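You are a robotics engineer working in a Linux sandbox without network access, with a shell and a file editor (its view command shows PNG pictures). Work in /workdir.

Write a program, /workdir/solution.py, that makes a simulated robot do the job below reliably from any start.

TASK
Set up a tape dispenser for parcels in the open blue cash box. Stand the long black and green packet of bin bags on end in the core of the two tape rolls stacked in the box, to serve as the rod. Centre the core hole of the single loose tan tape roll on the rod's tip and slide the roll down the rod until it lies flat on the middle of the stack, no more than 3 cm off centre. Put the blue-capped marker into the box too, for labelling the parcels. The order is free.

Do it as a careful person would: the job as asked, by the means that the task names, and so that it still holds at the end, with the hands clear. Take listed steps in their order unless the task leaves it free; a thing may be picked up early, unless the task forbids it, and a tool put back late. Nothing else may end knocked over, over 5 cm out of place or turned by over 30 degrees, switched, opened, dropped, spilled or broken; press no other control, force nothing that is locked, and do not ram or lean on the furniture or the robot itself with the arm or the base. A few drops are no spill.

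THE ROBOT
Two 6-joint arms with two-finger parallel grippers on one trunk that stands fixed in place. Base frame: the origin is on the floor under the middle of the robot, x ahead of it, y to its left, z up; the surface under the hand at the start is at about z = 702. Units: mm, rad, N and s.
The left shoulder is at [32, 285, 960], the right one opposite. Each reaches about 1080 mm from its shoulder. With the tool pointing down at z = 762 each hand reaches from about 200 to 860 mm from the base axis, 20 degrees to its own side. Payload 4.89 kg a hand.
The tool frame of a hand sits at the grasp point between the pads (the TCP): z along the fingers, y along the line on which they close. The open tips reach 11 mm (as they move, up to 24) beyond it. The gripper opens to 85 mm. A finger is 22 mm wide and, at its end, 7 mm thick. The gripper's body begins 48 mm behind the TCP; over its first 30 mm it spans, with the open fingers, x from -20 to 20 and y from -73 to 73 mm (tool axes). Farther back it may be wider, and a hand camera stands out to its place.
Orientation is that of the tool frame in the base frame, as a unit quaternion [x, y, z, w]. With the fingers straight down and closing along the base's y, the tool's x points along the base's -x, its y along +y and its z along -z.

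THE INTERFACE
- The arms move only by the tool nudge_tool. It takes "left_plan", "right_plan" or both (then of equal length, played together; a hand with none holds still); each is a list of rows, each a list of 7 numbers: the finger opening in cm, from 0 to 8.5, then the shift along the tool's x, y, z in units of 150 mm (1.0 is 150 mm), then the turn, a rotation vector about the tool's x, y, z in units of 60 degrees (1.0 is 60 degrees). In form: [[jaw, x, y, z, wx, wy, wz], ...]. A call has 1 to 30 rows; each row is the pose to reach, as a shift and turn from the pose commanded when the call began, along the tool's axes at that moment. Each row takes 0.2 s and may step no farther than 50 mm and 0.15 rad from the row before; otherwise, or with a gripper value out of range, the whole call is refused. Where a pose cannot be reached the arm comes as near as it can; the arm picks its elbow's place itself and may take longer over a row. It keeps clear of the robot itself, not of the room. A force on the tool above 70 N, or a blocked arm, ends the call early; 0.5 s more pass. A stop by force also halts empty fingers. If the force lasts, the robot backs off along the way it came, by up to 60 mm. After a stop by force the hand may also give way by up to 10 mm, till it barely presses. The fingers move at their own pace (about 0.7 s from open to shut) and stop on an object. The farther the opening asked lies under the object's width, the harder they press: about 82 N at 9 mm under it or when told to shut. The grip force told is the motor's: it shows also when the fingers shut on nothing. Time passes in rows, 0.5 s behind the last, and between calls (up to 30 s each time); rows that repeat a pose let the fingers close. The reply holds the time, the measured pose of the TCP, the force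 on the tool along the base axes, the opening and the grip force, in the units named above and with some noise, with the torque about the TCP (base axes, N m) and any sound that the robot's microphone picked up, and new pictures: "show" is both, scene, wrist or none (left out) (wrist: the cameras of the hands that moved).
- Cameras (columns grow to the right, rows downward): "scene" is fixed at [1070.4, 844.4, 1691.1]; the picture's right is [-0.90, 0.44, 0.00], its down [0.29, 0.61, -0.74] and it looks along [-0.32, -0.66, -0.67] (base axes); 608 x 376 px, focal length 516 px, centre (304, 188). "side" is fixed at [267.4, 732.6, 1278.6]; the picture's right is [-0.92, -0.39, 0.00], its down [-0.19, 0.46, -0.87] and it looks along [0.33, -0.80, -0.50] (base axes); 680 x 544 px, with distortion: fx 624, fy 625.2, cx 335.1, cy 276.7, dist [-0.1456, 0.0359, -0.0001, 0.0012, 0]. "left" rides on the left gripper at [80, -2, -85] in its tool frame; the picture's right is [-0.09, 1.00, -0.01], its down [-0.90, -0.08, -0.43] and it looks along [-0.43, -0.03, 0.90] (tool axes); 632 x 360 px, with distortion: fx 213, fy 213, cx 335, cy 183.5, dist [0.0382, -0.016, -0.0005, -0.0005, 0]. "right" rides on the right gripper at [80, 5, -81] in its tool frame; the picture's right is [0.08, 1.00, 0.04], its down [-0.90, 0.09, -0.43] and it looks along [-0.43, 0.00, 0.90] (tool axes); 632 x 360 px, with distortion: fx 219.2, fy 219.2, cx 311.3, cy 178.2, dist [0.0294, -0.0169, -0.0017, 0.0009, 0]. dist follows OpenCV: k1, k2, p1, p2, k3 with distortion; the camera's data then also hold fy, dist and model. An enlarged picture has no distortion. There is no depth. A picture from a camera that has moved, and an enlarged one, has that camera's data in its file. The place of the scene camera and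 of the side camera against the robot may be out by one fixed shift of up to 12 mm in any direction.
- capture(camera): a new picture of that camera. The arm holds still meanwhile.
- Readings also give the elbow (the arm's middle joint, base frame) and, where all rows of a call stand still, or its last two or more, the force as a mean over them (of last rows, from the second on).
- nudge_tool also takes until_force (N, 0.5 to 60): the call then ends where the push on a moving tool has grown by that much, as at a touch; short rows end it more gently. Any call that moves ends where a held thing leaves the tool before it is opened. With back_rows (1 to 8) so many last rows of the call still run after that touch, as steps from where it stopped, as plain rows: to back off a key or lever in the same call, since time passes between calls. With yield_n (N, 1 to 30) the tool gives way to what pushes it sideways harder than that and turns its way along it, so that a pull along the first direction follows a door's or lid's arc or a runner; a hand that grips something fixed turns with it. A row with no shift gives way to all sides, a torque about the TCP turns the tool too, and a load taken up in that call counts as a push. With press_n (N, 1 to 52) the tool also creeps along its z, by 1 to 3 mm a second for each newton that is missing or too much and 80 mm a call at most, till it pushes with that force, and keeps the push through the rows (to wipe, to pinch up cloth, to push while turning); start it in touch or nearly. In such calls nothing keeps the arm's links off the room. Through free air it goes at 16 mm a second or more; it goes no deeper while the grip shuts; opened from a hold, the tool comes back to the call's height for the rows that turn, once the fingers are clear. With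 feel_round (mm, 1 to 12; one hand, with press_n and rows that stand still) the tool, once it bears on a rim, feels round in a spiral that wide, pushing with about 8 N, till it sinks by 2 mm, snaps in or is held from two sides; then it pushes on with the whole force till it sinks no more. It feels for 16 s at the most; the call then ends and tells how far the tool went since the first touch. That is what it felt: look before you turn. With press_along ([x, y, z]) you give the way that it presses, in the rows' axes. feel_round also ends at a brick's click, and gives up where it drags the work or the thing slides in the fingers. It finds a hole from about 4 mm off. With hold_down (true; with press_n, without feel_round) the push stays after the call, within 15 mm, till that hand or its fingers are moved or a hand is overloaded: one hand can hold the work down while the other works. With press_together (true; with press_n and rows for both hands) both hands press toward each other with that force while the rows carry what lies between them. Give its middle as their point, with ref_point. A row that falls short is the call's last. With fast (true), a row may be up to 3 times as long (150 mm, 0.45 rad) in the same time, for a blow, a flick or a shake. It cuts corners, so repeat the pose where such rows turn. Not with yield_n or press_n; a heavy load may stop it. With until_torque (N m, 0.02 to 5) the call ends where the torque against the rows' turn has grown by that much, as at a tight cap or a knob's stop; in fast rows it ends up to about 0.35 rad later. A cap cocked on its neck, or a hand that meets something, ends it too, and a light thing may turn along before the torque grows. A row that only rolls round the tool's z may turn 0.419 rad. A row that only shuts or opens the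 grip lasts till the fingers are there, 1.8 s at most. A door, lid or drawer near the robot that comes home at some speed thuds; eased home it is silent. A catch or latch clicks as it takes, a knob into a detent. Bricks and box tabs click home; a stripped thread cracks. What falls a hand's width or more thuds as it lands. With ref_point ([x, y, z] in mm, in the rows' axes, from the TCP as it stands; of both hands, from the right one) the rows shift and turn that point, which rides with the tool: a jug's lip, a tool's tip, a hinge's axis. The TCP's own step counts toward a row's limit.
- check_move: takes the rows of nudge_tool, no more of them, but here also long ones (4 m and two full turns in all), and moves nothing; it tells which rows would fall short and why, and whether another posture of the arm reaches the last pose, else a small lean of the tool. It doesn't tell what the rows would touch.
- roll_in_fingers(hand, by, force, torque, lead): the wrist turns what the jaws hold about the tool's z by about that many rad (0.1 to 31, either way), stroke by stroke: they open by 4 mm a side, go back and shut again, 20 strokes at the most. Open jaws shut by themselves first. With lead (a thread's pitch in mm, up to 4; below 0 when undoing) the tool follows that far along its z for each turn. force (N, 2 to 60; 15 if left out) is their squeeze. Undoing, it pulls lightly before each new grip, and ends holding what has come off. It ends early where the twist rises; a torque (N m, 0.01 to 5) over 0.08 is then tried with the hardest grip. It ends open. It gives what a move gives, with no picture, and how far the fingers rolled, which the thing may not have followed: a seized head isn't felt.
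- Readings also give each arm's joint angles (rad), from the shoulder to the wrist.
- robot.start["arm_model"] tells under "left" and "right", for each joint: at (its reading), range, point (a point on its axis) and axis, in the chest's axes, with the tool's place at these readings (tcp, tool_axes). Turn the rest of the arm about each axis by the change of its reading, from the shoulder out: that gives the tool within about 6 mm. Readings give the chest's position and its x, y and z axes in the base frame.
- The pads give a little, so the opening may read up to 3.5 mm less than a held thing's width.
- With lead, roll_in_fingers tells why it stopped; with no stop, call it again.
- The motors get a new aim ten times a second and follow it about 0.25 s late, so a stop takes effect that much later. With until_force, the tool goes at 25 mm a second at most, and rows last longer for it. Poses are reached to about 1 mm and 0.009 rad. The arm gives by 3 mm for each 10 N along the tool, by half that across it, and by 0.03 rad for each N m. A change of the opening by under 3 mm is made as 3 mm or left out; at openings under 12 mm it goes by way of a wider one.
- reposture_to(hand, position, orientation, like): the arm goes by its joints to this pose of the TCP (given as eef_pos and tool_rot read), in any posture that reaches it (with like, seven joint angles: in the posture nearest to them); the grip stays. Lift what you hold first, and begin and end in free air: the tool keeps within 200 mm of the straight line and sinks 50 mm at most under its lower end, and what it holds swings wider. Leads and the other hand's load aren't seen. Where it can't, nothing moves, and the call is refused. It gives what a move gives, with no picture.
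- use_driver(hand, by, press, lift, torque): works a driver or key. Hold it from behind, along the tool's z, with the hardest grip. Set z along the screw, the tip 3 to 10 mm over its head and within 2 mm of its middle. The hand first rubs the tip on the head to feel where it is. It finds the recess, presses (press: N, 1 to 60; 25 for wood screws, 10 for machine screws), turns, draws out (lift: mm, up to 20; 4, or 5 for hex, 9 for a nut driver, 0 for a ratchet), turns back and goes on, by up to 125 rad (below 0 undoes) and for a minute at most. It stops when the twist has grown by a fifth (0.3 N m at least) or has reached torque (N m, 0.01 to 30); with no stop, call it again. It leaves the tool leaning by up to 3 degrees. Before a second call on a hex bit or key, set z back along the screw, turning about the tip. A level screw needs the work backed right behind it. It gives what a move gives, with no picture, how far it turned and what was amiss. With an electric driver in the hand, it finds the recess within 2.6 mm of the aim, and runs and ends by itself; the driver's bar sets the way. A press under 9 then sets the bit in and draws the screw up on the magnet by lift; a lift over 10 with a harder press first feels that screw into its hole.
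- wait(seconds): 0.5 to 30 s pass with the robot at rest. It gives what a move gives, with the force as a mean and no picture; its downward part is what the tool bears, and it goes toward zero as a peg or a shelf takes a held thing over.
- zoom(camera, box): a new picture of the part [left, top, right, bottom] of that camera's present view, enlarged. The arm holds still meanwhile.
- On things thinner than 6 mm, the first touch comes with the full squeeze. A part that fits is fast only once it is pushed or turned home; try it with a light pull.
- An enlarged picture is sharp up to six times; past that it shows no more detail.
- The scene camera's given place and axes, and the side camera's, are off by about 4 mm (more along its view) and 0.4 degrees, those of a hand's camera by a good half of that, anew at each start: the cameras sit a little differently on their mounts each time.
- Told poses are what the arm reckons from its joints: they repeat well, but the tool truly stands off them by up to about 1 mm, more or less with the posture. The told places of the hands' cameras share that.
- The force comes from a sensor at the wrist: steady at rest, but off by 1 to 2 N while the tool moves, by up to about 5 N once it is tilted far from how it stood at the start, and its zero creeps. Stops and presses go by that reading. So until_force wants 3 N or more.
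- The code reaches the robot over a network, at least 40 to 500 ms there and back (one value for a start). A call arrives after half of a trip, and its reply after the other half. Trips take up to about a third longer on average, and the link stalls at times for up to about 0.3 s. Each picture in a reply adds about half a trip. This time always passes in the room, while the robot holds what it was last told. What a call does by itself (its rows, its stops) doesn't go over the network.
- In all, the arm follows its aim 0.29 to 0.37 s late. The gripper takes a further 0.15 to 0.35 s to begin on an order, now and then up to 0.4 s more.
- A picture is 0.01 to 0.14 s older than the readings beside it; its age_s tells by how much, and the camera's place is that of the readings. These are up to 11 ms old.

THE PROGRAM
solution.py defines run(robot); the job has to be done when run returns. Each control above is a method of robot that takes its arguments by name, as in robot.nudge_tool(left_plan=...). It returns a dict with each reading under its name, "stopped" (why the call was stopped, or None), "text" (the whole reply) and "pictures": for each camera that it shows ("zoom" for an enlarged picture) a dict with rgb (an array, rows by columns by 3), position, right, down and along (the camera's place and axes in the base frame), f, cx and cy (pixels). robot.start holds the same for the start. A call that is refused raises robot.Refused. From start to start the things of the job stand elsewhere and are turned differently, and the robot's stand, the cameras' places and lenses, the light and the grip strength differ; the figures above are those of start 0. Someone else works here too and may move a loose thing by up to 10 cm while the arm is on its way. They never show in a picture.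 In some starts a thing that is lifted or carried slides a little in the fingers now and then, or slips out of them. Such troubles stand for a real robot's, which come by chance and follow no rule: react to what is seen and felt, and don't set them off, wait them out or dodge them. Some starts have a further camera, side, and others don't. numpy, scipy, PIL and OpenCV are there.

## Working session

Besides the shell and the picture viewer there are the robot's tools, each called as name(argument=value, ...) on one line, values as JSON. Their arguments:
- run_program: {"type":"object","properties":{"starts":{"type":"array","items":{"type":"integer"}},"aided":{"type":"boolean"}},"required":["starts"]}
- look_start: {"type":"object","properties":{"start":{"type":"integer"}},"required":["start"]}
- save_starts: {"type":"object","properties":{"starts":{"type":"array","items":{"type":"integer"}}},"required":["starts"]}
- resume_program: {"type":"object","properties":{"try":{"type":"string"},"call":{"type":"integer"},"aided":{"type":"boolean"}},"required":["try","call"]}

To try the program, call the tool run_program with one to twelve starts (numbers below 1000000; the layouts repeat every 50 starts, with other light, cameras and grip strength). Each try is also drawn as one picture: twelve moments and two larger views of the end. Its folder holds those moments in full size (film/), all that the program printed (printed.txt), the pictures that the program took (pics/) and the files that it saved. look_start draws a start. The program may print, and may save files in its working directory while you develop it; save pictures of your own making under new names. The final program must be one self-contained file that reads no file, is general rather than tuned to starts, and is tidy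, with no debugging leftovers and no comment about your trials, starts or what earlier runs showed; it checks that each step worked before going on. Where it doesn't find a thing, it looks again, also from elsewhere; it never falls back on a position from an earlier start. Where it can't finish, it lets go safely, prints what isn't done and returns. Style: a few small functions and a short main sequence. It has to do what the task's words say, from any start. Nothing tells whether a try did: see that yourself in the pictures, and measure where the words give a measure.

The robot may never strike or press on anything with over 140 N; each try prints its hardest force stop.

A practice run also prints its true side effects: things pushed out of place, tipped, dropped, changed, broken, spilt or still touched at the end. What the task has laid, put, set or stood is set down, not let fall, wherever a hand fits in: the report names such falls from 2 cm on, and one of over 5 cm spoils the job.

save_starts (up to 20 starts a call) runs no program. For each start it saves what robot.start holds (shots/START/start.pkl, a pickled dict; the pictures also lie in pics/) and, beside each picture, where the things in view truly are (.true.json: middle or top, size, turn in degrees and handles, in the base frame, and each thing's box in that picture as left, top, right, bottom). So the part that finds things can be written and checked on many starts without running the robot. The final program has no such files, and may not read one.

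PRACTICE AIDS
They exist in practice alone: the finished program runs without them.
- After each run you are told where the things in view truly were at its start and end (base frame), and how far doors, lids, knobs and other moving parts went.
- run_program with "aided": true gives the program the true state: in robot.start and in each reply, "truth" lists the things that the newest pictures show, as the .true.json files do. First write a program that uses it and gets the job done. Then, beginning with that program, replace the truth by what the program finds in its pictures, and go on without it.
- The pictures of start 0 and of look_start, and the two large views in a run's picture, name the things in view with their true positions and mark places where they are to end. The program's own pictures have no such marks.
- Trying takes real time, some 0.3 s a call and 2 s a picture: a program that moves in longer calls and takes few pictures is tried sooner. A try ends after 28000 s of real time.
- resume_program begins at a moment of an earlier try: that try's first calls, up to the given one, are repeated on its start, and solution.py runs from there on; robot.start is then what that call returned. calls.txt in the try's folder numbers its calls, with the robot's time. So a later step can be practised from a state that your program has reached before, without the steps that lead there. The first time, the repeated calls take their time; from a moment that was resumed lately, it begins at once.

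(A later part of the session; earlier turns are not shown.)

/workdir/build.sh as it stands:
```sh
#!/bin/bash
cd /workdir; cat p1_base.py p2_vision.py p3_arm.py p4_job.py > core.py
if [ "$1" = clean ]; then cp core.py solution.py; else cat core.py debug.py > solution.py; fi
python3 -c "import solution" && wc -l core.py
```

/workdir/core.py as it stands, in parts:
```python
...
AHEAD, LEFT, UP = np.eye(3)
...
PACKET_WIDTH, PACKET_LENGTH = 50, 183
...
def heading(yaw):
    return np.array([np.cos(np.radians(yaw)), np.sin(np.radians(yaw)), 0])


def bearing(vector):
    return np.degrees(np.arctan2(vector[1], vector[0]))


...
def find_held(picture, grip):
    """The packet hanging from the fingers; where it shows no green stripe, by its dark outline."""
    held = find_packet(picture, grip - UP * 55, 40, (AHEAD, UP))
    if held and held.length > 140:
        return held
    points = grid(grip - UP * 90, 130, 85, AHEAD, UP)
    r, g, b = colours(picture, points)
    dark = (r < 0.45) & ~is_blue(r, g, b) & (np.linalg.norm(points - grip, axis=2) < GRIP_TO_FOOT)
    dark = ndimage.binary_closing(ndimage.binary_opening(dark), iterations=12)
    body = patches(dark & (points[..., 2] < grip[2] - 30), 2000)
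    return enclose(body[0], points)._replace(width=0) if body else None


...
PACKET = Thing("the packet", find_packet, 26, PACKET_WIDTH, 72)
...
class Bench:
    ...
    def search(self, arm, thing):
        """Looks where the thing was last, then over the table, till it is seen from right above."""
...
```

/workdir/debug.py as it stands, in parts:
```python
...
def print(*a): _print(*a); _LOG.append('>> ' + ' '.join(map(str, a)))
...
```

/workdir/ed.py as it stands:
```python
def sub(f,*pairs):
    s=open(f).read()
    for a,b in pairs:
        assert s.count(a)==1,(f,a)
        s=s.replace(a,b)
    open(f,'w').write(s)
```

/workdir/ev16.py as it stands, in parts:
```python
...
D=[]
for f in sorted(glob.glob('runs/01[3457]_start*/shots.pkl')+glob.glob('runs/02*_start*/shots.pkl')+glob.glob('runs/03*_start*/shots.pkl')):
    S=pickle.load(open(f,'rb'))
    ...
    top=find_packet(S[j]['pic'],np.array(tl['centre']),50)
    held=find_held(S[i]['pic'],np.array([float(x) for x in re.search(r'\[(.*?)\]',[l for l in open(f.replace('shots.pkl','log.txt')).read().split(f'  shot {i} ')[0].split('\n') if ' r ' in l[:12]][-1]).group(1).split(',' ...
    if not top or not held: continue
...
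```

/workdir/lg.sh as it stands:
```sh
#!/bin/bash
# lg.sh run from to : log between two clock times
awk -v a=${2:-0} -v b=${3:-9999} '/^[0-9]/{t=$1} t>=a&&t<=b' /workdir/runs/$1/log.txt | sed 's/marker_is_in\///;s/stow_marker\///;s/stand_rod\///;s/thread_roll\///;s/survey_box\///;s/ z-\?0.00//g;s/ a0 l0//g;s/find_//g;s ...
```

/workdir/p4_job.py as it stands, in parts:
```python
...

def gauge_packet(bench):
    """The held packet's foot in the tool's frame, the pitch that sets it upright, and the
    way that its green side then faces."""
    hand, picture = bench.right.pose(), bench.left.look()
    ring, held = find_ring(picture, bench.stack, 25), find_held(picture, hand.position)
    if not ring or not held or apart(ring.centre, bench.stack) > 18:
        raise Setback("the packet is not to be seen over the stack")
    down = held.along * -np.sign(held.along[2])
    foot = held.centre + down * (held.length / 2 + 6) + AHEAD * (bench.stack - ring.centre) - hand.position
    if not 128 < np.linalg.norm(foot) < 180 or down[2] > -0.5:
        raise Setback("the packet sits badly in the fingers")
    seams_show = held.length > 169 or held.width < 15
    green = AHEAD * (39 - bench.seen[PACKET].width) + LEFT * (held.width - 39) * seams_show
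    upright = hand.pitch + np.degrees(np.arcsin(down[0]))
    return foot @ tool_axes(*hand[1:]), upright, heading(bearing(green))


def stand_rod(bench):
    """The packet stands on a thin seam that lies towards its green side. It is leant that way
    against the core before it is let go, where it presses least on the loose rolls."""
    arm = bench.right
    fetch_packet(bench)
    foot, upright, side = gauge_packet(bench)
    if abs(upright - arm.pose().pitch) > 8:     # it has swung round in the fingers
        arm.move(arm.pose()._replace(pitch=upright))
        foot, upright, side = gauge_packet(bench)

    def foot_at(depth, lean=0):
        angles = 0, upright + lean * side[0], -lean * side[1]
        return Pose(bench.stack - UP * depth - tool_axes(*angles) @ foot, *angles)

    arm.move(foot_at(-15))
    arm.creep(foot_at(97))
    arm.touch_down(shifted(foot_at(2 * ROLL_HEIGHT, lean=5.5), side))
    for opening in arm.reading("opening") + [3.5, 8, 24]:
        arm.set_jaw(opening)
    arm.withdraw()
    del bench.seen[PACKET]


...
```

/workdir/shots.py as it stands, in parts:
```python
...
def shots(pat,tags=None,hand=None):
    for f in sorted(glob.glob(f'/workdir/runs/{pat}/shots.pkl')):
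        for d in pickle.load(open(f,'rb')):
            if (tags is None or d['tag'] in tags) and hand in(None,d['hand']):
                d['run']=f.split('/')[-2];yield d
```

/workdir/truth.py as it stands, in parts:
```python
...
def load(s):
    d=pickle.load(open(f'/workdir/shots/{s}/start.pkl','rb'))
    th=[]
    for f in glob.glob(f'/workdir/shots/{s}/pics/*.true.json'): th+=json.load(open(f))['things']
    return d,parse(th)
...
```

```bash
cd /workdir && python3 - <<'E'
from ed import sub
sub('p4_job.py',('''    foot = held.centre + down * (held.length / 2 + 6) + AHEAD * (bench.stack - ring.centre) - hand.position
    if not 128 < np.linalg.norm(foot) < 180 or down[2] > -0.5:''','''    foot = held.centre + down * min(held.length + 12, PACKET_LENGTH) / 2 - hand.position
    foot += AHEAD * (bench.stack - ring.centre)
    if not 128 < np.linalg.norm(foot) < 185 or down[2] > -0.5:'''),
('''    seams_show = held.length > 169 or held.width < 15
    green = AHEAD * (39 - bench.seen[PACKET].width) + LEFT * (held.width - 39) * seams_show
''',''),
('upright, heading(bearing(green))','upright, green_side(bench.seen[PACKET], held)'),
('''def gauge_packet(bench):''','''def green_side(lying, held):
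    """Which way the held packet's green side faces, by the green seen from above and from the left."""
    was_up = lying.width > 45
    if held.length < 177 and held.width > 15:   # its seams are seen edge on
        return heading(180 if was_up else 0)
    return heading((122 if was_up else 50) * (1 if held.width > 39 else -1))


def gauge_packet(bench):'''),
('lean=5.5','lean=5.8'))
E
./build.sh
```

```text
836 core.py
```

run_program(starts=[101,82,108,109,110,111,112,113,114,115], aided=true)

```text
start 101: the program ran to its end; ended at 233 s after 130 calls; force stops 0; side effects: none; picture: runs/035_start101/film.png
truly, at the start (base frame, mm): roll of bin bags middle [647.0, -322.0, 724.0], turned -102.0 degrees; cash box middle [636.0, 37.0, 726.0], turned -96.0 degrees; spare roll of tape middle [503.0, -505.0, 727.0], turned -67.0 degrees; spare roll of tape middle [645.0, 36.0, 788.0], turned 84.0 degrees; marker pen middle [651.0, 209.0, 705.0], turned -50.0 degrees; cash box's lid middle [761.0, 24.0, 827.0], turned to 105.0 degrees (shut 0.0, open 105.0); roll of packing tape middle [645.0, 36.0, 730.0], turned 84.0 degrees; cash box's key middle [558.0, 38.0, 730.0], turned to -0.0 degrees (shut 0.0, open 90.0); marker's cap middle [616.0, 252.0, 706.0], turned -50.0 degrees; stapler arm middle [689.0, 344.0, 742.0], turned to -0.0 degrees (shut 0.0, open 9.0); stapler middle [691.0, 344.0, 715.0], turned 174.0 degrees; striped scarf middle [1002.0, -375.0, 844.0], its own corners [[842.0, -363.0, 818.0], [936.0, -230.0, 808.0], [936.0, -228.0, 824.0], [838.0, -362.0, 839.0]], 26% lying open
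truly, at the end (base frame, mm): roll of bin bags middle [655.0, 33.0, 793.0], turned 177.0 degrees; cash box middle [637.0, 37.0, 726.0], turned -96.0 degrees; spare roll of tape middle [654.0, 32.0, 846.0], turned -67.0 degrees; spare roll of tape middle [648.0, 35.0, 788.0], turned 84.0 degrees; marker pen middle [648.0, 97.0, 708.0], turned -96.0 degrees; cash box's lid middle [761.0, 24.0, 827.0], turned to 105.0 degrees (shut 0.0, open 105.0); roll of packing tape middle [646.0, 36.0, 730.0], turned 84.0 degrees; cash box's key middle [558.0, 38.0, 730.0], turned to -0.0 degrees (shut 0.0, open 90.0); marker's cap middle [593.0, 104.0, 708.0], turned -96.0 degrees; stapler arm middle [689.0, 344.0, 742.0], turned to -0.0 degrees (shut 0.0, open 9.0); striped scarf middle [1002.0, -375.0, 844.0], its own corners [[842.0, -363.0, 818.0], [936.0, -230.0, 808.0], [936.0, -228.0, 824.0], [838.0, -362.0, 839.0]], 26% lying open; stapler middle [691.0, 344.0, 715.0], turned 174.0 degrees; folded pyjama trousers middle [984.0, -393.0, 803.0]; clear plastic bag middle [1009.0, -401.0, 790.0]; folded joggers middle [992.0, -390.0, 774.0]
truly, parts that move: cash box's lid turns from 0 (shut) to 105 (open) degrees: 105 at the start, 105 to 105 on the way, 105 at the end; cash box's key turns from 0 (shut) to 90 (open) degrees: -0 at the start, -0 to -0 on the way, -0 at the end; stapler arm turns from 0 (shut) to 9 (open) degrees: -0 at the start, -0 to -0 on the way, -0 at the end

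start 82: the program ran to its end; ended at 366 s after 202 calls; force stops 0; side effects: none; picture: runs/035_start82/film.png
truly, at the start (base frame, mm): roll of bin bags middle [691.0, -95.0, 728.0], turned 21.0 degrees; cash box middle [654.0, 202.0, 729.0], turned -90.0 degrees; spare roll of tape middle [542.0, -247.0, 731.0], turned -41.0 degrees; spare roll of tape middle [663.0, 202.0, 792.0], turned 90.0 degrees; marker pen middle [650.0, 376.0, 709.0], turned -45.0 degrees; cash box's lid middle [780.0, 203.0, 831.0], turned to 105.0 degrees (shut 0.0, open 105.0); stapler arm middle [577.0, 513.0, 742.0], turned to -0.0 degrees (shut 0.0, open 9.0); marker's cap middle [611.0, 414.0, 709.0], turned -45.0 degrees; stapler middle [578.0, 513.0, 718.0], turned 179.0 degrees; roll of packing tape middle [663.0, 202.0, 734.0], turned 90.0 degrees; cash box's key middle [576.0, 195.0, 734.0], turned to -0.0 degrees (shut 0.0, open 90.0)
truly, at the end (base frame, mm): roll of bin bags middle [676.0, 203.0, 797.0], turned 1.0 degrees; cash box middle [654.0, 202.0, 729.0], turned -90.0 degrees; spare roll of tape middle [672.0, 202.0, 850.0], turned -43.0 degrees; spare roll of tape middle [668.0, 202.0, 792.0], turned 90.0 degrees; marker pen middle [658.0, 265.0, 712.0], turned -90.0 degrees; cash box's lid middle [780.0, 203.0, 831.0], turned to 105.0 degrees (shut 0.0, open 105.0); roll of packing tape middle [663.0, 202.0, 734.0], turned 90.0 degrees; cash box's key middle [576.0, 195.0, 734.0], turned to -0.0 degrees (shut 0.0, open 90.0); marker's cap middle [603.0, 265.0, 712.0], turned -90.0 degrees; stapler arm middle [577.0, 513.0, 742.0], turned to -0.0 degrees (shut 0.0, open 9.0)
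truly, parts that move: cash box's lid turns from 0 (shut) to 105 (open) degrees: 105 at the start, 105 to 105 on the way, 105 at the end; stapler arm turns from 0 (shut) to 9 (open) degrees: -0 at the start, -0 to -0 on the way, -0 at the end; cash box's key turns from 0 (shut) to 90 (open) degrees: -0 at the start, -0 to -0 on the way, -0 at the end
Setback: the packet has been moved
Setback: the packet had to be brought into the open first
Setback: the load slipped out of the fingers

start 108: the program ran to its end; ended at 202 s after 132 calls; force stops 0; side effects: none; picture: runs/035_start108/film.png
truly, at the start (base frame, mm): roll of bin bags middle [598.0, -175.0, 735.0], turned -61.0 degrees; cash box middle [712.0, 77.0, 737.0], turned -95.0 degrees; spare roll of tape middle [748.0, -348.0, 738.0], turned 123.0 degrees; spare roll of tape middle [721.0, 76.0, 799.0], turned 85.0 degrees; marker pen middle [726.0, 249.0, 716.0], turned -52.0 degrees; stapler arm middle [677.0, 393.0, 750.0], turned to -0.0 degrees (shut 0.0, open 9.0); marker's cap middle [690.0, 293.0, 716.0], turned -52.0 degrees; cash box's lid middle [840.0, 65.0, 841.0], turned to 105.0 degrees (shut 0.0, open 105.0); cash box's key middle [631.0, 78.0, 741.0], turned to -0.0 degrees (shut 0.0, open 90.0); stapler middle [678.0, 392.0, 725.0], turned 165.0 degrees; roll of packing tape middle [721.0, 76.0, 741.0], turned 85.0 degrees
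truly, at the end (base frame, mm): roll of bin bags middle [731.0, 76.0, 806.0], turned -3.0 degrees; cash box middle [712.0, 77.0, 737.0], turned -95.0 degrees; spare roll of tape middle [727.0, 75.0, 857.0], turned 125.0 degrees; spare roll of tape middle [724.0, 76.0, 799.0], turned 84.0 degrees; marker pen middle [726.0, 137.0, 718.0], turned -96.0 degrees; cash box's lid middle [840.0, 65.0, 841.0], turned to 105.0 degrees (shut 0.0, open 105.0); roll of packing tape middle [721.0, 76.0, 741.0], turned 85.0 degrees; cash box's key middle [631.0, 78.0, 741.0], turned to -0.0 degrees (shut 0.0, open 90.0); marker's cap middle [669.0, 144.0, 719.0], turned -96.0 degrees; stapler arm middle [677.0, 393.0, 750.0], turned to -0.0 degrees (shut 0.0, open 9.0); striped scarf middle [1081.0, -332.0, 854.0], its own corners [[921.0, -321.0, 828.0], [1014.0, -187.0, 819.0], [1014.0, -185.0, 834.0], [916.0, -320.0, 850.0]], 26% lying open; folded pyjama trousers middle [1062.0, -349.0, 814.0]; clear plastic bag middle [1087.0, -357.0, 800.0]; stapler middle [678.0, 392.0, 725.0], turned 165.0 degrees; folded joggers middle [1071.0, -347.0, 784.0]
truly, parts that move: stapler arm turns from 0 (shut) to 9 (open) degrees: -0 at the start, -0 to -0 on the way, -0 at the end; cash box's lid turns from 0 (shut) to 105 (open) degrees: 105 at the start, 105 to 105 on the way, 105 at the end; cash box's key turns from 0 (shut) to 90 (open) degrees: -0 at the start, -0 to -0 on the way, -0 at the end

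start 109: the program ran to its end; ended at 283 s after 149 calls; force stops 0; side effects: none; picture: runs/035_start109/film.png
truly, at the start (base frame, mm): roll of bin bags middle [765.0, -65.0, 724.0], turned -173.0 degrees; cash box middle [666.0, 200.0, 725.0], turned -86.0 degrees; spare roll of tape middle [766.0, -227.0, 728.0], turned -157.0 degrees; spare roll of tape middle [675.0, 201.0, 789.0], turned 94.0 degrees; marker pen middle [653.0, 375.0, 705.0], turned 26.0 degrees; cash box's lid middle [787.0, 209.0, 824.0], turned to 105.0 degrees (shut 0.0, open 105.0); cash box's key middle [591.0, 188.0, 729.0], turned to -0.0 degrees (shut 0.0, open 90.0); roll of packing tape middle [674.0, 201.0, 731.0], turned 94.0 degrees; marker's cap middle [629.0, 423.0, 705.0], turned 26.0 degrees; stapler arm middle [647.0, 543.0, 743.0], turned to -0.0 degrees (shut 0.0, open 9.0); stapler middle [648.0, 543.0, 716.0], turned 169.0 degrees
truly, at the end (base frame, mm): roll of bin bags middle [685.0, 199.0, 791.0], turned 178.0 degrees; cash box middle [666.0, 200.0, 725.0], turned -86.0 degrees; spare roll of tape middle [679.0, 198.0, 847.0], turned -154.0 degrees; spare roll of tape middle [677.0, 201.0, 789.0], turned 94.0 degrees; marker pen middle [662.0, 265.0, 708.0], turned 94.0 degrees; cash box's lid middle [787.0, 209.0, 824.0], turned to 105.0 degrees (shut 0.0, open 105.0); roll of packing tape middle [674.0, 201.0, 731.0], turned 94.0 degrees; cash box's key middle [591.0, 188.0, 729.0], turned to -0.0 degrees (shut 0.0, open 90.0); marker's cap middle [608.0, 261.0, 708.0], turned 94.0 degrees; stapler arm middle [647.0, 543.0, 743.0], turned to -0.0 degrees (shut 0.0, open 9.0)
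truly, parts that move: cash box's lid turns from 0 (shut) to 105 (open) degrees: 105 at the start, 105 to 105 on the way, 105 at the end; cash box's key turns from 0 (shut) to 90 (open) degrees: -0 at the start, -0 to -0 on the way, -0 at the end; stapler arm turns from 0 (shut) to 9 (open) degrees: -0 at the start, -0 to -0 on the way, -0 at the end
Setback: the packet has been moved

start 110: the program ran to its end; ended at 346 s after 203 calls; force stops 0; side effects: none; picture: runs/035_start110/film.png
truly, at the start (base frame, mm): roll of bin bags middle [605.0, -369.0, 717.0], turned 92.0 degrees; cash box middle [711.0, 64.0, 718.0], turned -96.0 degrees; spare roll of tape middle [707.0, -538.0, 720.0], turned -106.0 degrees; spare roll of tape middle [720.0, 63.0, 781.0], turned 84.0 degrees; marker pen middle [728.0, 238.0, 698.0], turned -51.0 degrees; stapler arm middle [749.0, 364.0, 732.0], turned to -0.0 degrees (shut 0.0, open 9.0); cash box's lid middle [834.0, 52.0, 818.0], turned to 105.0 degrees (shut 0.0, open 105.0); marker's cap middle [693.0, 280.0, 698.0], turned -51.0 degrees; stapler middle [750.0, 363.0, 707.0], turned 147.0 degrees; roll of packing tape middle [720.0, 63.0, 723.0], turned 84.0 degrees; cash box's key middle [634.0, 65.0, 722.0], turned to -0.0 degrees (shut 0.0, open 90.0)
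truly, at the end (base frame, mm): roll of bin bags middle [733.0, 65.0, 785.0], turned -177.0 degrees; cash box middle [712.0, 64.0, 718.0], turned -96.0 degrees; spare roll of tape middle [728.0, 67.0, 839.0], turned -94.0 degrees; spare roll of tape middle [725.0, 63.0, 781.0], turned 84.0 degrees; marker pen middle [723.0, 130.0, 701.0], turned 83.0 degrees; cash box's lid middle [834.0, 52.0, 818.0], turned to 105.0 degrees (shut 0.0, open 105.0); roll of packing tape middle [720.0, 63.0, 723.0], turned 84.0 degrees; cash box's key middle [634.0, 65.0, 722.0], turned to -0.0 degrees (shut 0.0, open 90.0); marker's cap middle [669.0, 136.0, 701.0], turned 83.0 degrees; stapler arm middle [749.0, 364.0, 732.0], turned to -0.0 degrees (shut 0.0, open 9.0); stapler middle [750.0, 363.0, 707.0], turned 147.0 degrees; striped scarf middle [1078.0, -347.0, 837.0], its own corners [[918.0, -335.0, 811.0], [1012.0, -202.0, 801.0], [1012.0, -200.0, 817.0], [914.0, -334.0, 832.0]], 26% lying open; folded pyjama trousers middle [1060.0, -364.0, 796.0]; clear plastic bag middle [1085.0, -372.0, 783.0]; folded vest middle [1088.0, -367.0, 822.0]; folded joggers middle [1068.0, -362.0, 767.0]
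truly, parts that move: stapler arm turns from 0 (shut) to 9 (open) degrees: -0 at the start, -0 to -0 on the way, -0 at the end; cash box's lid turns from 0 (shut) to 105 (open) degrees: 105 at the start, 105 to 105 on the way, 105 at the end; cash box's key turns from 0 (shut) to 90 (open) degrees: -0 at the start, -0 to -0 on the way, -0 at the end
Setback: the load slipped out of the fingers
Setback: the packet has been moved
Setback: the load slipped out of the fingers

start 111: the program ran to its end; ended at 249 s after 155 calls; force stops 0; side effects: none; picture: runs/035_start111/film.png
truly, at the start (base frame, mm): roll of bin bags middle [655.0, -175.0, 721.0], turned 179.0 degrees; cash box middle [699.0, 87.0, 722.0], turned -97.0 degrees; spare roll of tape middle [645.0, -656.0, 725.0], turned -160.0 degrees; spare roll of tape middle [707.0, 85.0, 786.0], turned 83.0 degrees; marker pen middle [719.0, 264.0, 702.0], turned 16.0 degrees; marker's cap middle [703.0, 315.0, 702.0], turned 16.0 degrees; cash box's key middle [622.0, 89.0, 726.0], turned to -0.0 degrees (shut 0.0, open 90.0); cash box's lid middle [820.0, 72.0, 822.0], turned to 105.0 degrees (shut 0.0, open 105.0); stapler arm middle [670.0, 443.0, 736.0], turned to -0.0 degrees (shut 0.0, open 9.0); roll of packing tape middle [707.0, 86.0, 728.0], turned 83.0 degrees; stapler middle [671.0, 442.0, 711.0], turned 163.0 degrees
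truly, at the end (base frame, mm): roll of bin bags middle [718.0, 85.0, 789.0], turned 178.0 degrees; cash box middle [699.0, 87.0, 722.0], turned -97.0 degrees; spare roll of tape middle [712.0, 86.0, 844.0], turned -161.0 degrees; spare roll of tape middle [711.0, 84.0, 786.0], turned 83.0 degrees; marker pen middle [707.0, 153.0, 705.0], turned 83.0 degrees; cash box's lid middle [820.0, 72.0, 822.0], turned to 105.0 degrees (shut 0.0, open 105.0); roll of packing tape middle [707.0, 86.0, 728.0], turned 83.0 degrees; cash box's key middle [622.0, 89.0, 726.0], turned to -0.0 degrees (shut 0.0, open 90.0); marker's cap middle [654.0, 159.0, 705.0], turned 82.0 degrees; striped scarf middle [1058.0, -331.0, 841.0], its own corners [[899.0, -316.0, 815.0], [995.0, -184.0, 806.0], [994.0, -182.0, 821.0], [894.0, -315.0, 837.0]], 26% lying open; folded pyjama trousers middle [1039.0, -348.0, 801.0]; clear plastic bag middle [1064.0, -356.0, 787.0]; folded joggers middle [1048.0, -346.0, 771.0]; stapler arm middle [670.0, 443.0, 736.0], turned to -0.0 degrees (shut 0.0, open 9.0)
truly, parts that move: cash box's key turns from 0 (shut) to 90 (open) degrees: -0 at the start, -0 to -0 on the way, -0 at the end; cash box's lid turns from 0 (shut) to 105 (open) degrees: 105 at the start, 105 to 105 on the way, 105 at the end; stapler arm turns from 0 (shut) to 9 (open) degrees: -0 at the start, -0 to -0 on the way, -0 at the end
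Setback: the roll has been moved

start 112: the program ran to its end; ended at 384 s after 221 calls; force stops 0; side effects: none; picture: runs/035_start112/film.png
truly, at the start (base frame, mm): roll of bin bags middle [703.0, -266.0, 732.0], turned -78.0 degrees; cash box middle [636.0, 154.0, 733.0], turned -89.0 degrees; spare roll of tape middle [568.0, -532.0, 735.0], turned -30.0 degrees; spare roll of tape middle [646.0, 154.0, 796.0], turned 91.0 degrees; marker pen middle [630.0, 326.0, 712.0], turned -46.0 degrees; cash box's lid middle [765.0, 156.0, 838.0], turned to 105.0 degrees (shut 0.0, open 105.0); cash box's key middle [556.0, 146.0, 738.0], turned to -0.0 degrees (shut 0.0, open 90.0); roll of packing tape middle [645.0, 154.0, 738.0], turned 91.0 degrees; marker's cap middle [589.0, 366.0, 713.0], turned -46.0 degrees; stapler arm middle [636.0, 452.0, 745.0], turned to -0.0 degrees (shut 0.0, open 9.0); stapler middle [637.0, 452.0, 721.0], turned -174.0 degrees
truly, at the end (base frame, mm): roll of bin bags middle [655.0, 153.0, 803.0], turned -1.0 degrees; cash box middle [636.0, 154.0, 733.0], turned -89.0 degrees; spare roll of tape middle [651.0, 153.0, 854.0], turned -34.0 degrees; spare roll of tape middle [649.0, 154.0, 796.0], turned 91.0 degrees; marker pen middle [641.0, 216.0, 715.0], turned -89.0 degrees; cash box's lid middle [765.0, 156.0, 838.0], turned to 105.0 degrees (shut 0.0, open 105.0); roll of packing tape middle [645.0, 154.0, 738.0], turned 91.0 degrees; cash box's key middle [557.0, 146.0, 738.0], turned to -0.0 degrees (shut 0.0, open 90.0); marker's cap middle [585.0, 215.0, 716.0], turned -89.0 degrees; stapler arm middle [636.0, 452.0, 745.0], turned to -0.0 degrees (shut 0.0, open 9.0); stapler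 middle [637.0, 452.0, 721.0], turned -174.0 degrees
truly, parts that move: cash box's lid turns from 0 (shut) to 105 (open) degrees: 105 at the start, 105 to 105 on the way, 105 at the end; cash box's key turns from 0 (shut) to 90 (open) degrees: -0 at the start, -0 to -0 on the way, -0 at the end; stapler arm turns from 0 (shut) to 9 (open) degrees: -0 at the start, -0 to -0 on the way, -0 at the end
Setback: the packet has been moved
Setback: the load slipped out of the fingers
Setback: the load slipped out of the fingers
Setback: the load slipped out of the fingers

start 113: the program ran to its end; ended at 431 s after 198 calls; force stops 0; side effects: none; picture: runs/035_start113/film.png
truly, at the start (base frame, mm): roll of bin bags middle [801.0, -177.0, 722.0], turned -4.0 degrees; cash box middle [714.0, 132.0, 724.0], turned -88.0 degrees; spare roll of tape middle [759.0, -498.0, 726.0], turned 80.0 degrees; spare roll of tape middle [722.0, 133.0, 787.0], turned 92.0 degrees; marker pen middle [707.0, 310.0, 703.0], turned 25.0 degrees; cash box's lid middle [836.0, 137.0, 823.0], turned to 105.0 degrees (shut 0.0, open 105.0); roll of packing tape middle [722.0, 133.0, 729.0], turned 92.0 degrees; cash box's key middle [637.0, 123.0, 728.0], turned to -0.0 degrees (shut 0.0, open 90.0); marker's cap middle [684.0, 359.0, 704.0], turned 24.0 degrees; stapler arm middle [699.0, 453.0, 740.0], turned to -0.0 degrees (shut 0.0, open 9.0); stapler middle [700.0, 452.0, 714.0], turned 143.0 degrees
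truly, at the end (base frame, mm): roll of bin bags middle [728.0, 122.0, 790.0], turned 130.0 degrees; cash box middle [714.0, 132.0, 724.0], turned -88.0 degrees; spare roll of tape middle [724.0, 119.0, 845.0], turned 87.0 degrees; spare roll of tape middle [726.0, 128.0, 787.0], turned 92.0 degrees; marker pen middle [710.0, 197.0, 706.0], turned 92.0 degrees; cash box's lid middle [836.0, 137.0, 823.0], turned to 105.0 degrees (shut 0.0, open 105.0); roll of packing tape middle [722.0, 133.0, 729.0], turned 92.0 degrees; cash box's key middle [638.0, 123.0, 728.0], turned to -0.0 degrees (shut 0.0, open 90.0); marker's cap middle [656.0, 194.0, 707.0], turned 92.0 degrees; stapler arm middle [699.0, 453.0, 740.0], turned to -0.0 degrees (shut 0.0, open 9.0)
truly, parts that move: cash box's lid turns from 0 (shut) to 105 (open) degrees: 105 at the start, 105 to 105 on the way, 105 at the end; cash box's key turns from 0 (shut) to 90 (open) degrees: -0 at the start, -0 to -0 on the way, -0 at the end; stapler arm turns from 0 (shut) to 9 (open) degrees: -0 at the start, -0 to -0 on the way, -0 at the end
Setback: the packet has been moved
Setback: the packet sits badly in the fingers

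start 114: the program ran to its end; ended at 462 s after 267 calls; force stops 0; side effects: none; picture: runs/035_start114/film.png
truly, at the start (base frame, mm): roll of bin bags middle [752.0, -306.0, 724.0], turned 11.0 degrees; cash box middle [712.0, 110.0, 725.0], turned -96.0 degrees; spare roll of tape middle [570.0, -547.0, 728.0], turned 140.0 degrees; spare roll of tape middle [720.0, 109.0, 789.0], turned 84.0 degrees; marker pen middle [726.0, 285.0, 705.0], turned 175.0 degrees; cash box's lid middle [831.0, 98.0, 823.0], turned to 105.0 degrees (shut 0.0, open 105.0); stapler arm middle [731.0, 442.0, 740.0], turned to -0.0 degrees (shut 0.0, open 9.0); marker's cap middle [731.0, 337.0, 706.0], turned 175.0 degrees; roll of packing tape middle [720.0, 109.0, 731.0], turned 84.0 degrees; cash box's key middle [637.0, 111.0, 729.0], turned to -0.0 degrees (shut 0.0, open 90.0); stapler middle [732.0, 442.0, 715.0], turned 171.0 degrees
truly, at the end (base frame, mm): roll of bin bags middle [729.0, 99.0, 790.0], turned -54.0 degrees; cash box middle [712.0, 110.0, 725.0], turned -96.0 degrees; spare roll of tape middle [725.0, 98.0, 847.0], turned 137.0 degrees; spare roll of tape middle [724.0, 107.0, 789.0], turned 84.0 degrees; marker pen middle [717.0, 173.0, 708.0], turned -95.0 degrees; cash box's lid middle [831.0, 98.0, 823.0], turned to 105.0 degrees (shut 0.0, open 105.0); roll of packing tape middle [720.0, 109.0, 731.0], turned 84.0 degrees; cash box's key middle [637.0, 111.0, 729.0], turned to -0.0 degrees (shut 0.0, open 90.0); marker's cap middle [664.0, 178.0, 708.0], turned -95.0 degrees; stapler arm middle [731.0, 442.0, 740.0], turned to -0.0 degrees (shut 0.0, open 9.0); striped scarf middle [1080.0, -300.0, 844.0],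 its own corners [[920.0, -289.0, 818.0], [1013.0, -155.0, 809.0], [1013.0, -152.0, 826.0], [919.0, -288.0, 838.0]], 26% lying open; folded pyjama trousers middle [1061.0, -317.0, 804.0]; clear plastic bag middle [1081.0, -328.0, 785.0]; folded joggers middle [1070.0, -315.0, 774.0]
truly, parts that move: cash box's lid turns from 0 (shut) to 105 (open) degrees: 105 at the start, 105 to 105 on the way, 105 at the end; stapler arm turns from 0 (shut) to 9 (open) degrees: -0 at the start, -0 to -0 on the way, -0 at the end; cash box's key turns from 0 (shut) to 90 (open) degrees: -0 at the start, -0 to -0 on the way, -0 at the end
Setback: the load slipped out of the fingers
Setback: the load slipped out of the fingers
Setback: the load slipped out of the fingers
Setback: the load slipped out of the fingers
Setback: the load slipped out of the fingers
Setback: the load slipped out of the fingers

start 115: the program ran to its end; ended at 242 s after 130 calls; force stops 0; side effects: none; picture: runs/035_start115/film.png
truly, at the start (base frame, mm): roll of bin bags middle [661.0, -426.0, 731.0], turned -116.0 degrees; cash box middle [670.0, 58.0, 732.0], turned -95.0 degrees; spare roll of tape middle [674.0, -632.0, 733.0], turned -162.0 degrees; spare roll of tape middle [679.0, 57.0, 794.0], turned 85.0 degrees; marker pen middle [685.0, 232.0, 711.0], turned 39.0 degrees; cash box's key middle [589.0, 58.0, 737.0], turned to -0.0 degrees (shut 0.0, open 90.0); cash box's lid middle [799.0, 47.0, 837.0], turned to 105.0 degrees (shut 0.0, open 105.0); roll of packing tape middle [679.0, 57.0, 736.0], turned 85.0 degrees; marker's cap middle [648.0, 275.0, 711.0], turned 39.0 degrees; stapler arm middle [670.0, 389.0, 749.0], turned to -0.0 degrees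 (shut 0.0, open 9.0)
truly, at the end (base frame, mm): roll of bin bags middle [690.0, 55.0, 802.0], turned 178.0 degrees; cash box middle [670.0, 58.0, 732.0], turned -95.0 degrees; spare roll of tape middle [690.0, 54.0, 852.0], turned -160.0 degrees; spare roll of tape middle [684.0, 56.0, 794.0], turned 85.0 degrees; marker pen middle [684.0, 122.0, 714.0], turned 84.0 degrees; cash box's lid middle [799.0, 47.0, 837.0], turned to 105.0 degrees (shut 0.0, open 105.0); roll of packing tape middle [679.0, 57.0, 736.0], turned 85.0 degrees; cash box's key middle [589.0, 58.0, 737.0], turned to -0.0 degrees (shut 0.0, open 90.0); marker's cap middle [628.0, 128.0, 714.0], turned 83.0 degrees; stapler arm middle [670.0, 389.0, 749.0], turned to -0.0 degrees (shut 0.0, open 9.0); striped scarf middle [1043.0, -347.0, 850.0], its own corners [[883.0, -338.0, 824.0], [975.0, -203.0, 814.0], [975.0, -201.0, 830.0], [879.0, -337.0, 845.0]], 26% lying open; folded pyjama trousers middle [1025.0, -365.0, 809.0]; stapler middle [671.0, 390.0, 722.0], turned -164.0 degrees; clear plastic bag middle [1051.0, -372.0, 795.0]; folded vest middle [1053.0, -367.0, 835.0]
truly, parts that move: cash box's key turns from 0 (shut) to 90 (open) degrees: -0 at the start, -0 to -0 on the way, -0 at the end; cash box's lid turns from 0 (shut) to 105 (open) degrees: 105 at the start, 105 to 105 on the way, 105 at the end; stapler arm turns from 0 (shut) to 9 (open) degrees: -0 at the start, -0 to -0 on the way, -0 at the end
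```

```bash
cd /workdir && cp core.py core_035.py; python3 rods.py 035; grep -h -B3 "sits badly" runs/035_start113/log.txt | cut -c1-330;  W=170 ./lg.sh 035_start113 | grep -B12 -m1 "sits badly" | head -9
```

```text
035_start10 tilt 85 yaw 177.0 rod [10. -3.] top [ 3. -1.] lean [ 5. -0.] [184.0, 49.0, 51.0]
035_start10 tilt 84 yaw -3.0 rod [10.  0.] top [3. 0.] lean [ 5. -0.] [189.0, 50.0, 53.0]
035_start10 tilt 85 yaw 179.0 rod [10. -2.] top [2. 0.] lean [ 6. -0.] [178.0, 47.0, 50.0]
035_start11 tilt 85 yaw -177.0 rod [13.  2.] top [5. 0.] lean [ 5. -0.] [181.0, 48.0, 50.0]
035_start11 tilt 85 yaw 178.0 rod [12.  0.] top [4. 0.] lean [5. 0.] [180.0, 48.0, 50.0]
035_start11 tilt 84 yaw -1.0 rod [10. -1.] top [3. 0.] lean [ 6. -0.] [188.0, 50.0, 52.0]
035_start11 tilt 83 yaw 130.0 rod [  7. -12.] top [ 4. -5.] lean [4. 4.] [180.0, 48.0, 50.0]
035_start11 tilt 84 yaw -54.0 rod [  9. -10.] top [ 4. -2.] lean [4. 5.] [176.0, 47.0, 49.0]
035_start11 tilt 84 yaw 178.0 rod [11. -2.] top [ 5. -1.] lean [6. 0.] [189.0, 50.0, 53.0]
035_start82 tilt 85 yaw 0.0 rod [12.  1.] top [5. 0.] lean [6. 0.] [184.0, 49.0, 51.0]
194.5 r stand_rod/fetch_packet [710, -98, 956] y-0 p-35 r-0 o50.4 g89 F[-2, 0, -3] 
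197.5 r stand_rod/fetch_packet [714, 131, 996] y0 p-62 r-0 o50.4 g89 F[-3, 0, -2] 
  shot 22 [('roll of b', [723, 132, 939], 18, 90)] | find_ring [720.1, 138.4, 816.7] a0 z0.00 l0 w74.6 | find_packet [716.0, 131.2, 949.5] a180 z0.98 l150 w6.7
>> Setback: the packet sits badly in the fingers
  shot 20  | packet [766.7,-98.2,723.7] a168 l188 w38.7
169.1 r fetch_packet/pick/take/approach/set_jaw [713,-80,804] y168 p28 o72.4 g0 F[-1,0,0] 
173.1 r fetch_packet/pick/take/creep [713,-80,730] y168 p28 o72.4 g0 F[-1,0,0] 
  shot 21  | packet [769.2,-98.4,723.7] a168 l202 w39.3
176.0 r fetch_packet/pick/take/grip/set_jaw [713,-80,730] y168 p28 o50.4 g89 F[-2,0,0] 
177.4 r fetch_packet/pick/take/creep [713,-80,736] y168 p28 o50.4 g88 F[-1,0,-3] 
181.4 r fetch_packet/stand_by [680,-188,817] y168 p28 o50.4 g88 F[-1,0,-3] 
188.6 r fetch_packet/stand_by [680,-189,818] y21 p28 o50.4 g89 F[1,0,-4] 
190.5 r fetch_packet/stand_by [680,-189,818] y-0 p28 o50.4 g89 F[1,-1,-4] 
```

```bash
cd /workdir && python3 - <<'E'
from ed import sub
sub('p2_vision.py',('if held and held.length > 140:','if held and held.length > 140 and held.width > 15:'))
E
./build.sh; cat > ev18.py <<'E'
import pickle,glob,re,numpy as np
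from core import *
E=[]
for f in sorted(glob.glob('runs/01[457]_start*/shots.pkl')+glob.glob('runs/02*_start*/shots.pkl')+glob.glob('runs/03*_start*/shots.pkl')):
    S=pickle.load(open(f,'rb')); log=open(f.replace('shots.pkl','log.txt')).read()
    for i,d in enumerate(S):
        if 'gauge' not in d['tag']: continue
        t=[t for t in d['truth'] or [] if t['name']=='roll of bin bags']
        rl=[l for l in log.split(f'  shot {i} ')[0].split('\n') if ' r ' in l[:12]]
        if not t or not rl: continue
        p=np.array([float(x) for x in re.search(r'\[(.*?)\]',rl[-1]).group(1).split(',')])
        h=find_held(d['pic'],p)
        if not h: print(f[5:17],i,'none'); continue
        down=h.along*-np.sign(h.along[2]); c=np.array(t[0]['centre'])
        foot=h.centre+down*min(h.length+12,PACKET_LENGTH)/2
        e=foot-(c+down*t[0]['size'][0]/2); lat=e@np.cross(LEFT,down)
        E.append((lat,e@down))
        if h.width==0 or abs(lat)>6 or abs(e@down)>12: print(f[5:17],i,'w %.0f l %.0f lateral %.1f along %.1f foot %.0f'%(h.width,h.length,lat,e@down,np.linalg.norm(foot-p)))
print(len(E),np.mean(E,0),np.std(E,0))
E
python3 ev18.py
```

```text
836 core.py
014_start13/ 24 w 0 l 112 lateral 4.8 along 4.5 foot 149
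014_start19/ 126 w 0 l 112 lateral 1.7 along 3.5 foot 150
014_start19/ 132 w 0 l 112 lateral 0.3 along 0.5 foot 150
014_start19/ 157 w 0 l 113 lateral 1.9 along 0.3 foot 150
014_start19/ 163 w 0 l 110 lateral 3.0 along -3.9 foot 150
014_start19/ 169 w 0 l 112 lateral 4.5 along 0.5 foot 149
014_start9/s 18 w 0 l 108 lateral 0.1 along -6.5 foot 144
014_start9/s 24 w 0 l 108 lateral 0.2 along -5.5 foot 144
014_start9/s 30 w 45 l 178 lateral -1.1 along 13.6 foot 167
015_start18/ 43 w 0 l 113 lateral 4.4 along 6.6 foot 149
017_start26/ 36 w 0 l 114 lateral 2.6 along -7.4 foot 149
026_start52/ 179 w 0 l 105 lateral -12.9 along -0.9 foot 153
026_start52/ 185 none
026_start52/ 192 w 0 l 109 lateral 11.7 along -10.0 foot 149
026_start52/ 204 none
026_start52/ 215 none
027_start60/ 24 w 0 l 111 lateral 1.4 along 6.7 foot 147
027_start60/ 30 w 0 l 111 lateral 2.3 along 6.4 foot 147
028_start73/ 24 w 0 l 113 lateral 1.7 along 4.0 foot 149
029_start82/ 30 w 0 l 113 lateral -0.0 along 2.6 foot 149
034_start102 78 w 44 l 201 lateral 0.9 along 12.4 foot 179
034_start102 108 w 0 l 112 lateral -1.9 along 5.7 foot 148
035_start113 22 w 0 l 112 lateral 0.9 along 1.6 foot 149
035_start113 28 w 0 l 113 lateral 0.9 along -0.4 foot 149
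035_start113 29 w 0 l 117 lateral -0.4 along 1.1 foot 150
140 [1.44957094 1.8374261 ] [2.37492334 3.57553672]
```

```bash
cd /workdir && awk 'length>100 {print FILENAME":"FNR": "$0}' p1_base.py p2_vision.py p3_arm.py p4_job.py; python3 -m pyflakes core.py 2>&1 | head
```

```text
p2_vision.py:181:     return Bar(high - along * PACKET_LENGTH / 4, along, PACKET_LENGTH) if 17 < slope(along) < 60 else None
p2_vision.py:221:     return ring if ring and is_blue(*colours(picture, grid(ring.centre - UP * 65, 90))).mean() > 0.2 else None
p3_arm.py:34:             turned = Rotation.from_matrix(back @ tool_axes(*(now[1:] + part * turn))).as_rotvec(degrees=True)
p4_job.py:6:               (13, jaw / 2 + 32, -22), (14, 70, -70), (38, 38, -100), (45, 45, -170), (55, 55, -240)]
p4_job.py:30:     return [Pose(packet.centre + heading(yaw) * (GRIP_TO_FOOT - packet.length / 2) + UP * 6, yaw, 28) for yaw in yaws]
p4_job.py:62:         for back, *angles in (0, 0, 20), (0, 0, 10), (0, 90 * arm.side, 20), (80, 0, 0), (280, 0, -20):
p4_job.py:111:             tops.append(footprint(self.seen[PACKET]._replace(width=PACKET_WIDTH)) + UP * PACKET.level)
p4_job.py:121:             failed = any(apart(grasp.position, old.position) < 6 and np.allclose(grasp[1:], old[1:], atol=8)
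p4_job.py:133:         if found and apart(found.centre, before.centre) > leeway + abs(found.length - before.length) / 2:
p4_job.py:167:         shift = max(bar.across * 55, bar.across * -55, key=lambda shift: gap(footprint(bar) + shift, tops))
p4_job.py:178:             rooms = [clearance(shifted(pose, shift), thing.jaw, tops) for pose in (arm.pose(), wanted)]
p4_job.py:183:                   for x in range(-60, 50, 20) for y in range(170, 260 if thing is MARKER else 400, 15)]
p4_job.py:189:         grasps = plain_grasps(bar, 17, [0]) if thing is MARKER else plain_grasps(bar, 10, [0, 15, -15])
p4_job.py:197:         arm.creep(shifted(start, shift)._replace(pitch=slant * np.sign(bar.along @ heading(start.yaw))))
p4_job.py:281:     """Which way the held packet's green side faces, by the green seen from above and from the left."""
p4_job.py:363:     grasp = bench.choose(arm, ROLL, [roll_grasp(roll.centre, p, yaw) for p in (pitch, 25) for yaw in yaws], ROLL.jaw)
python3.13: No module named pyflakes
```

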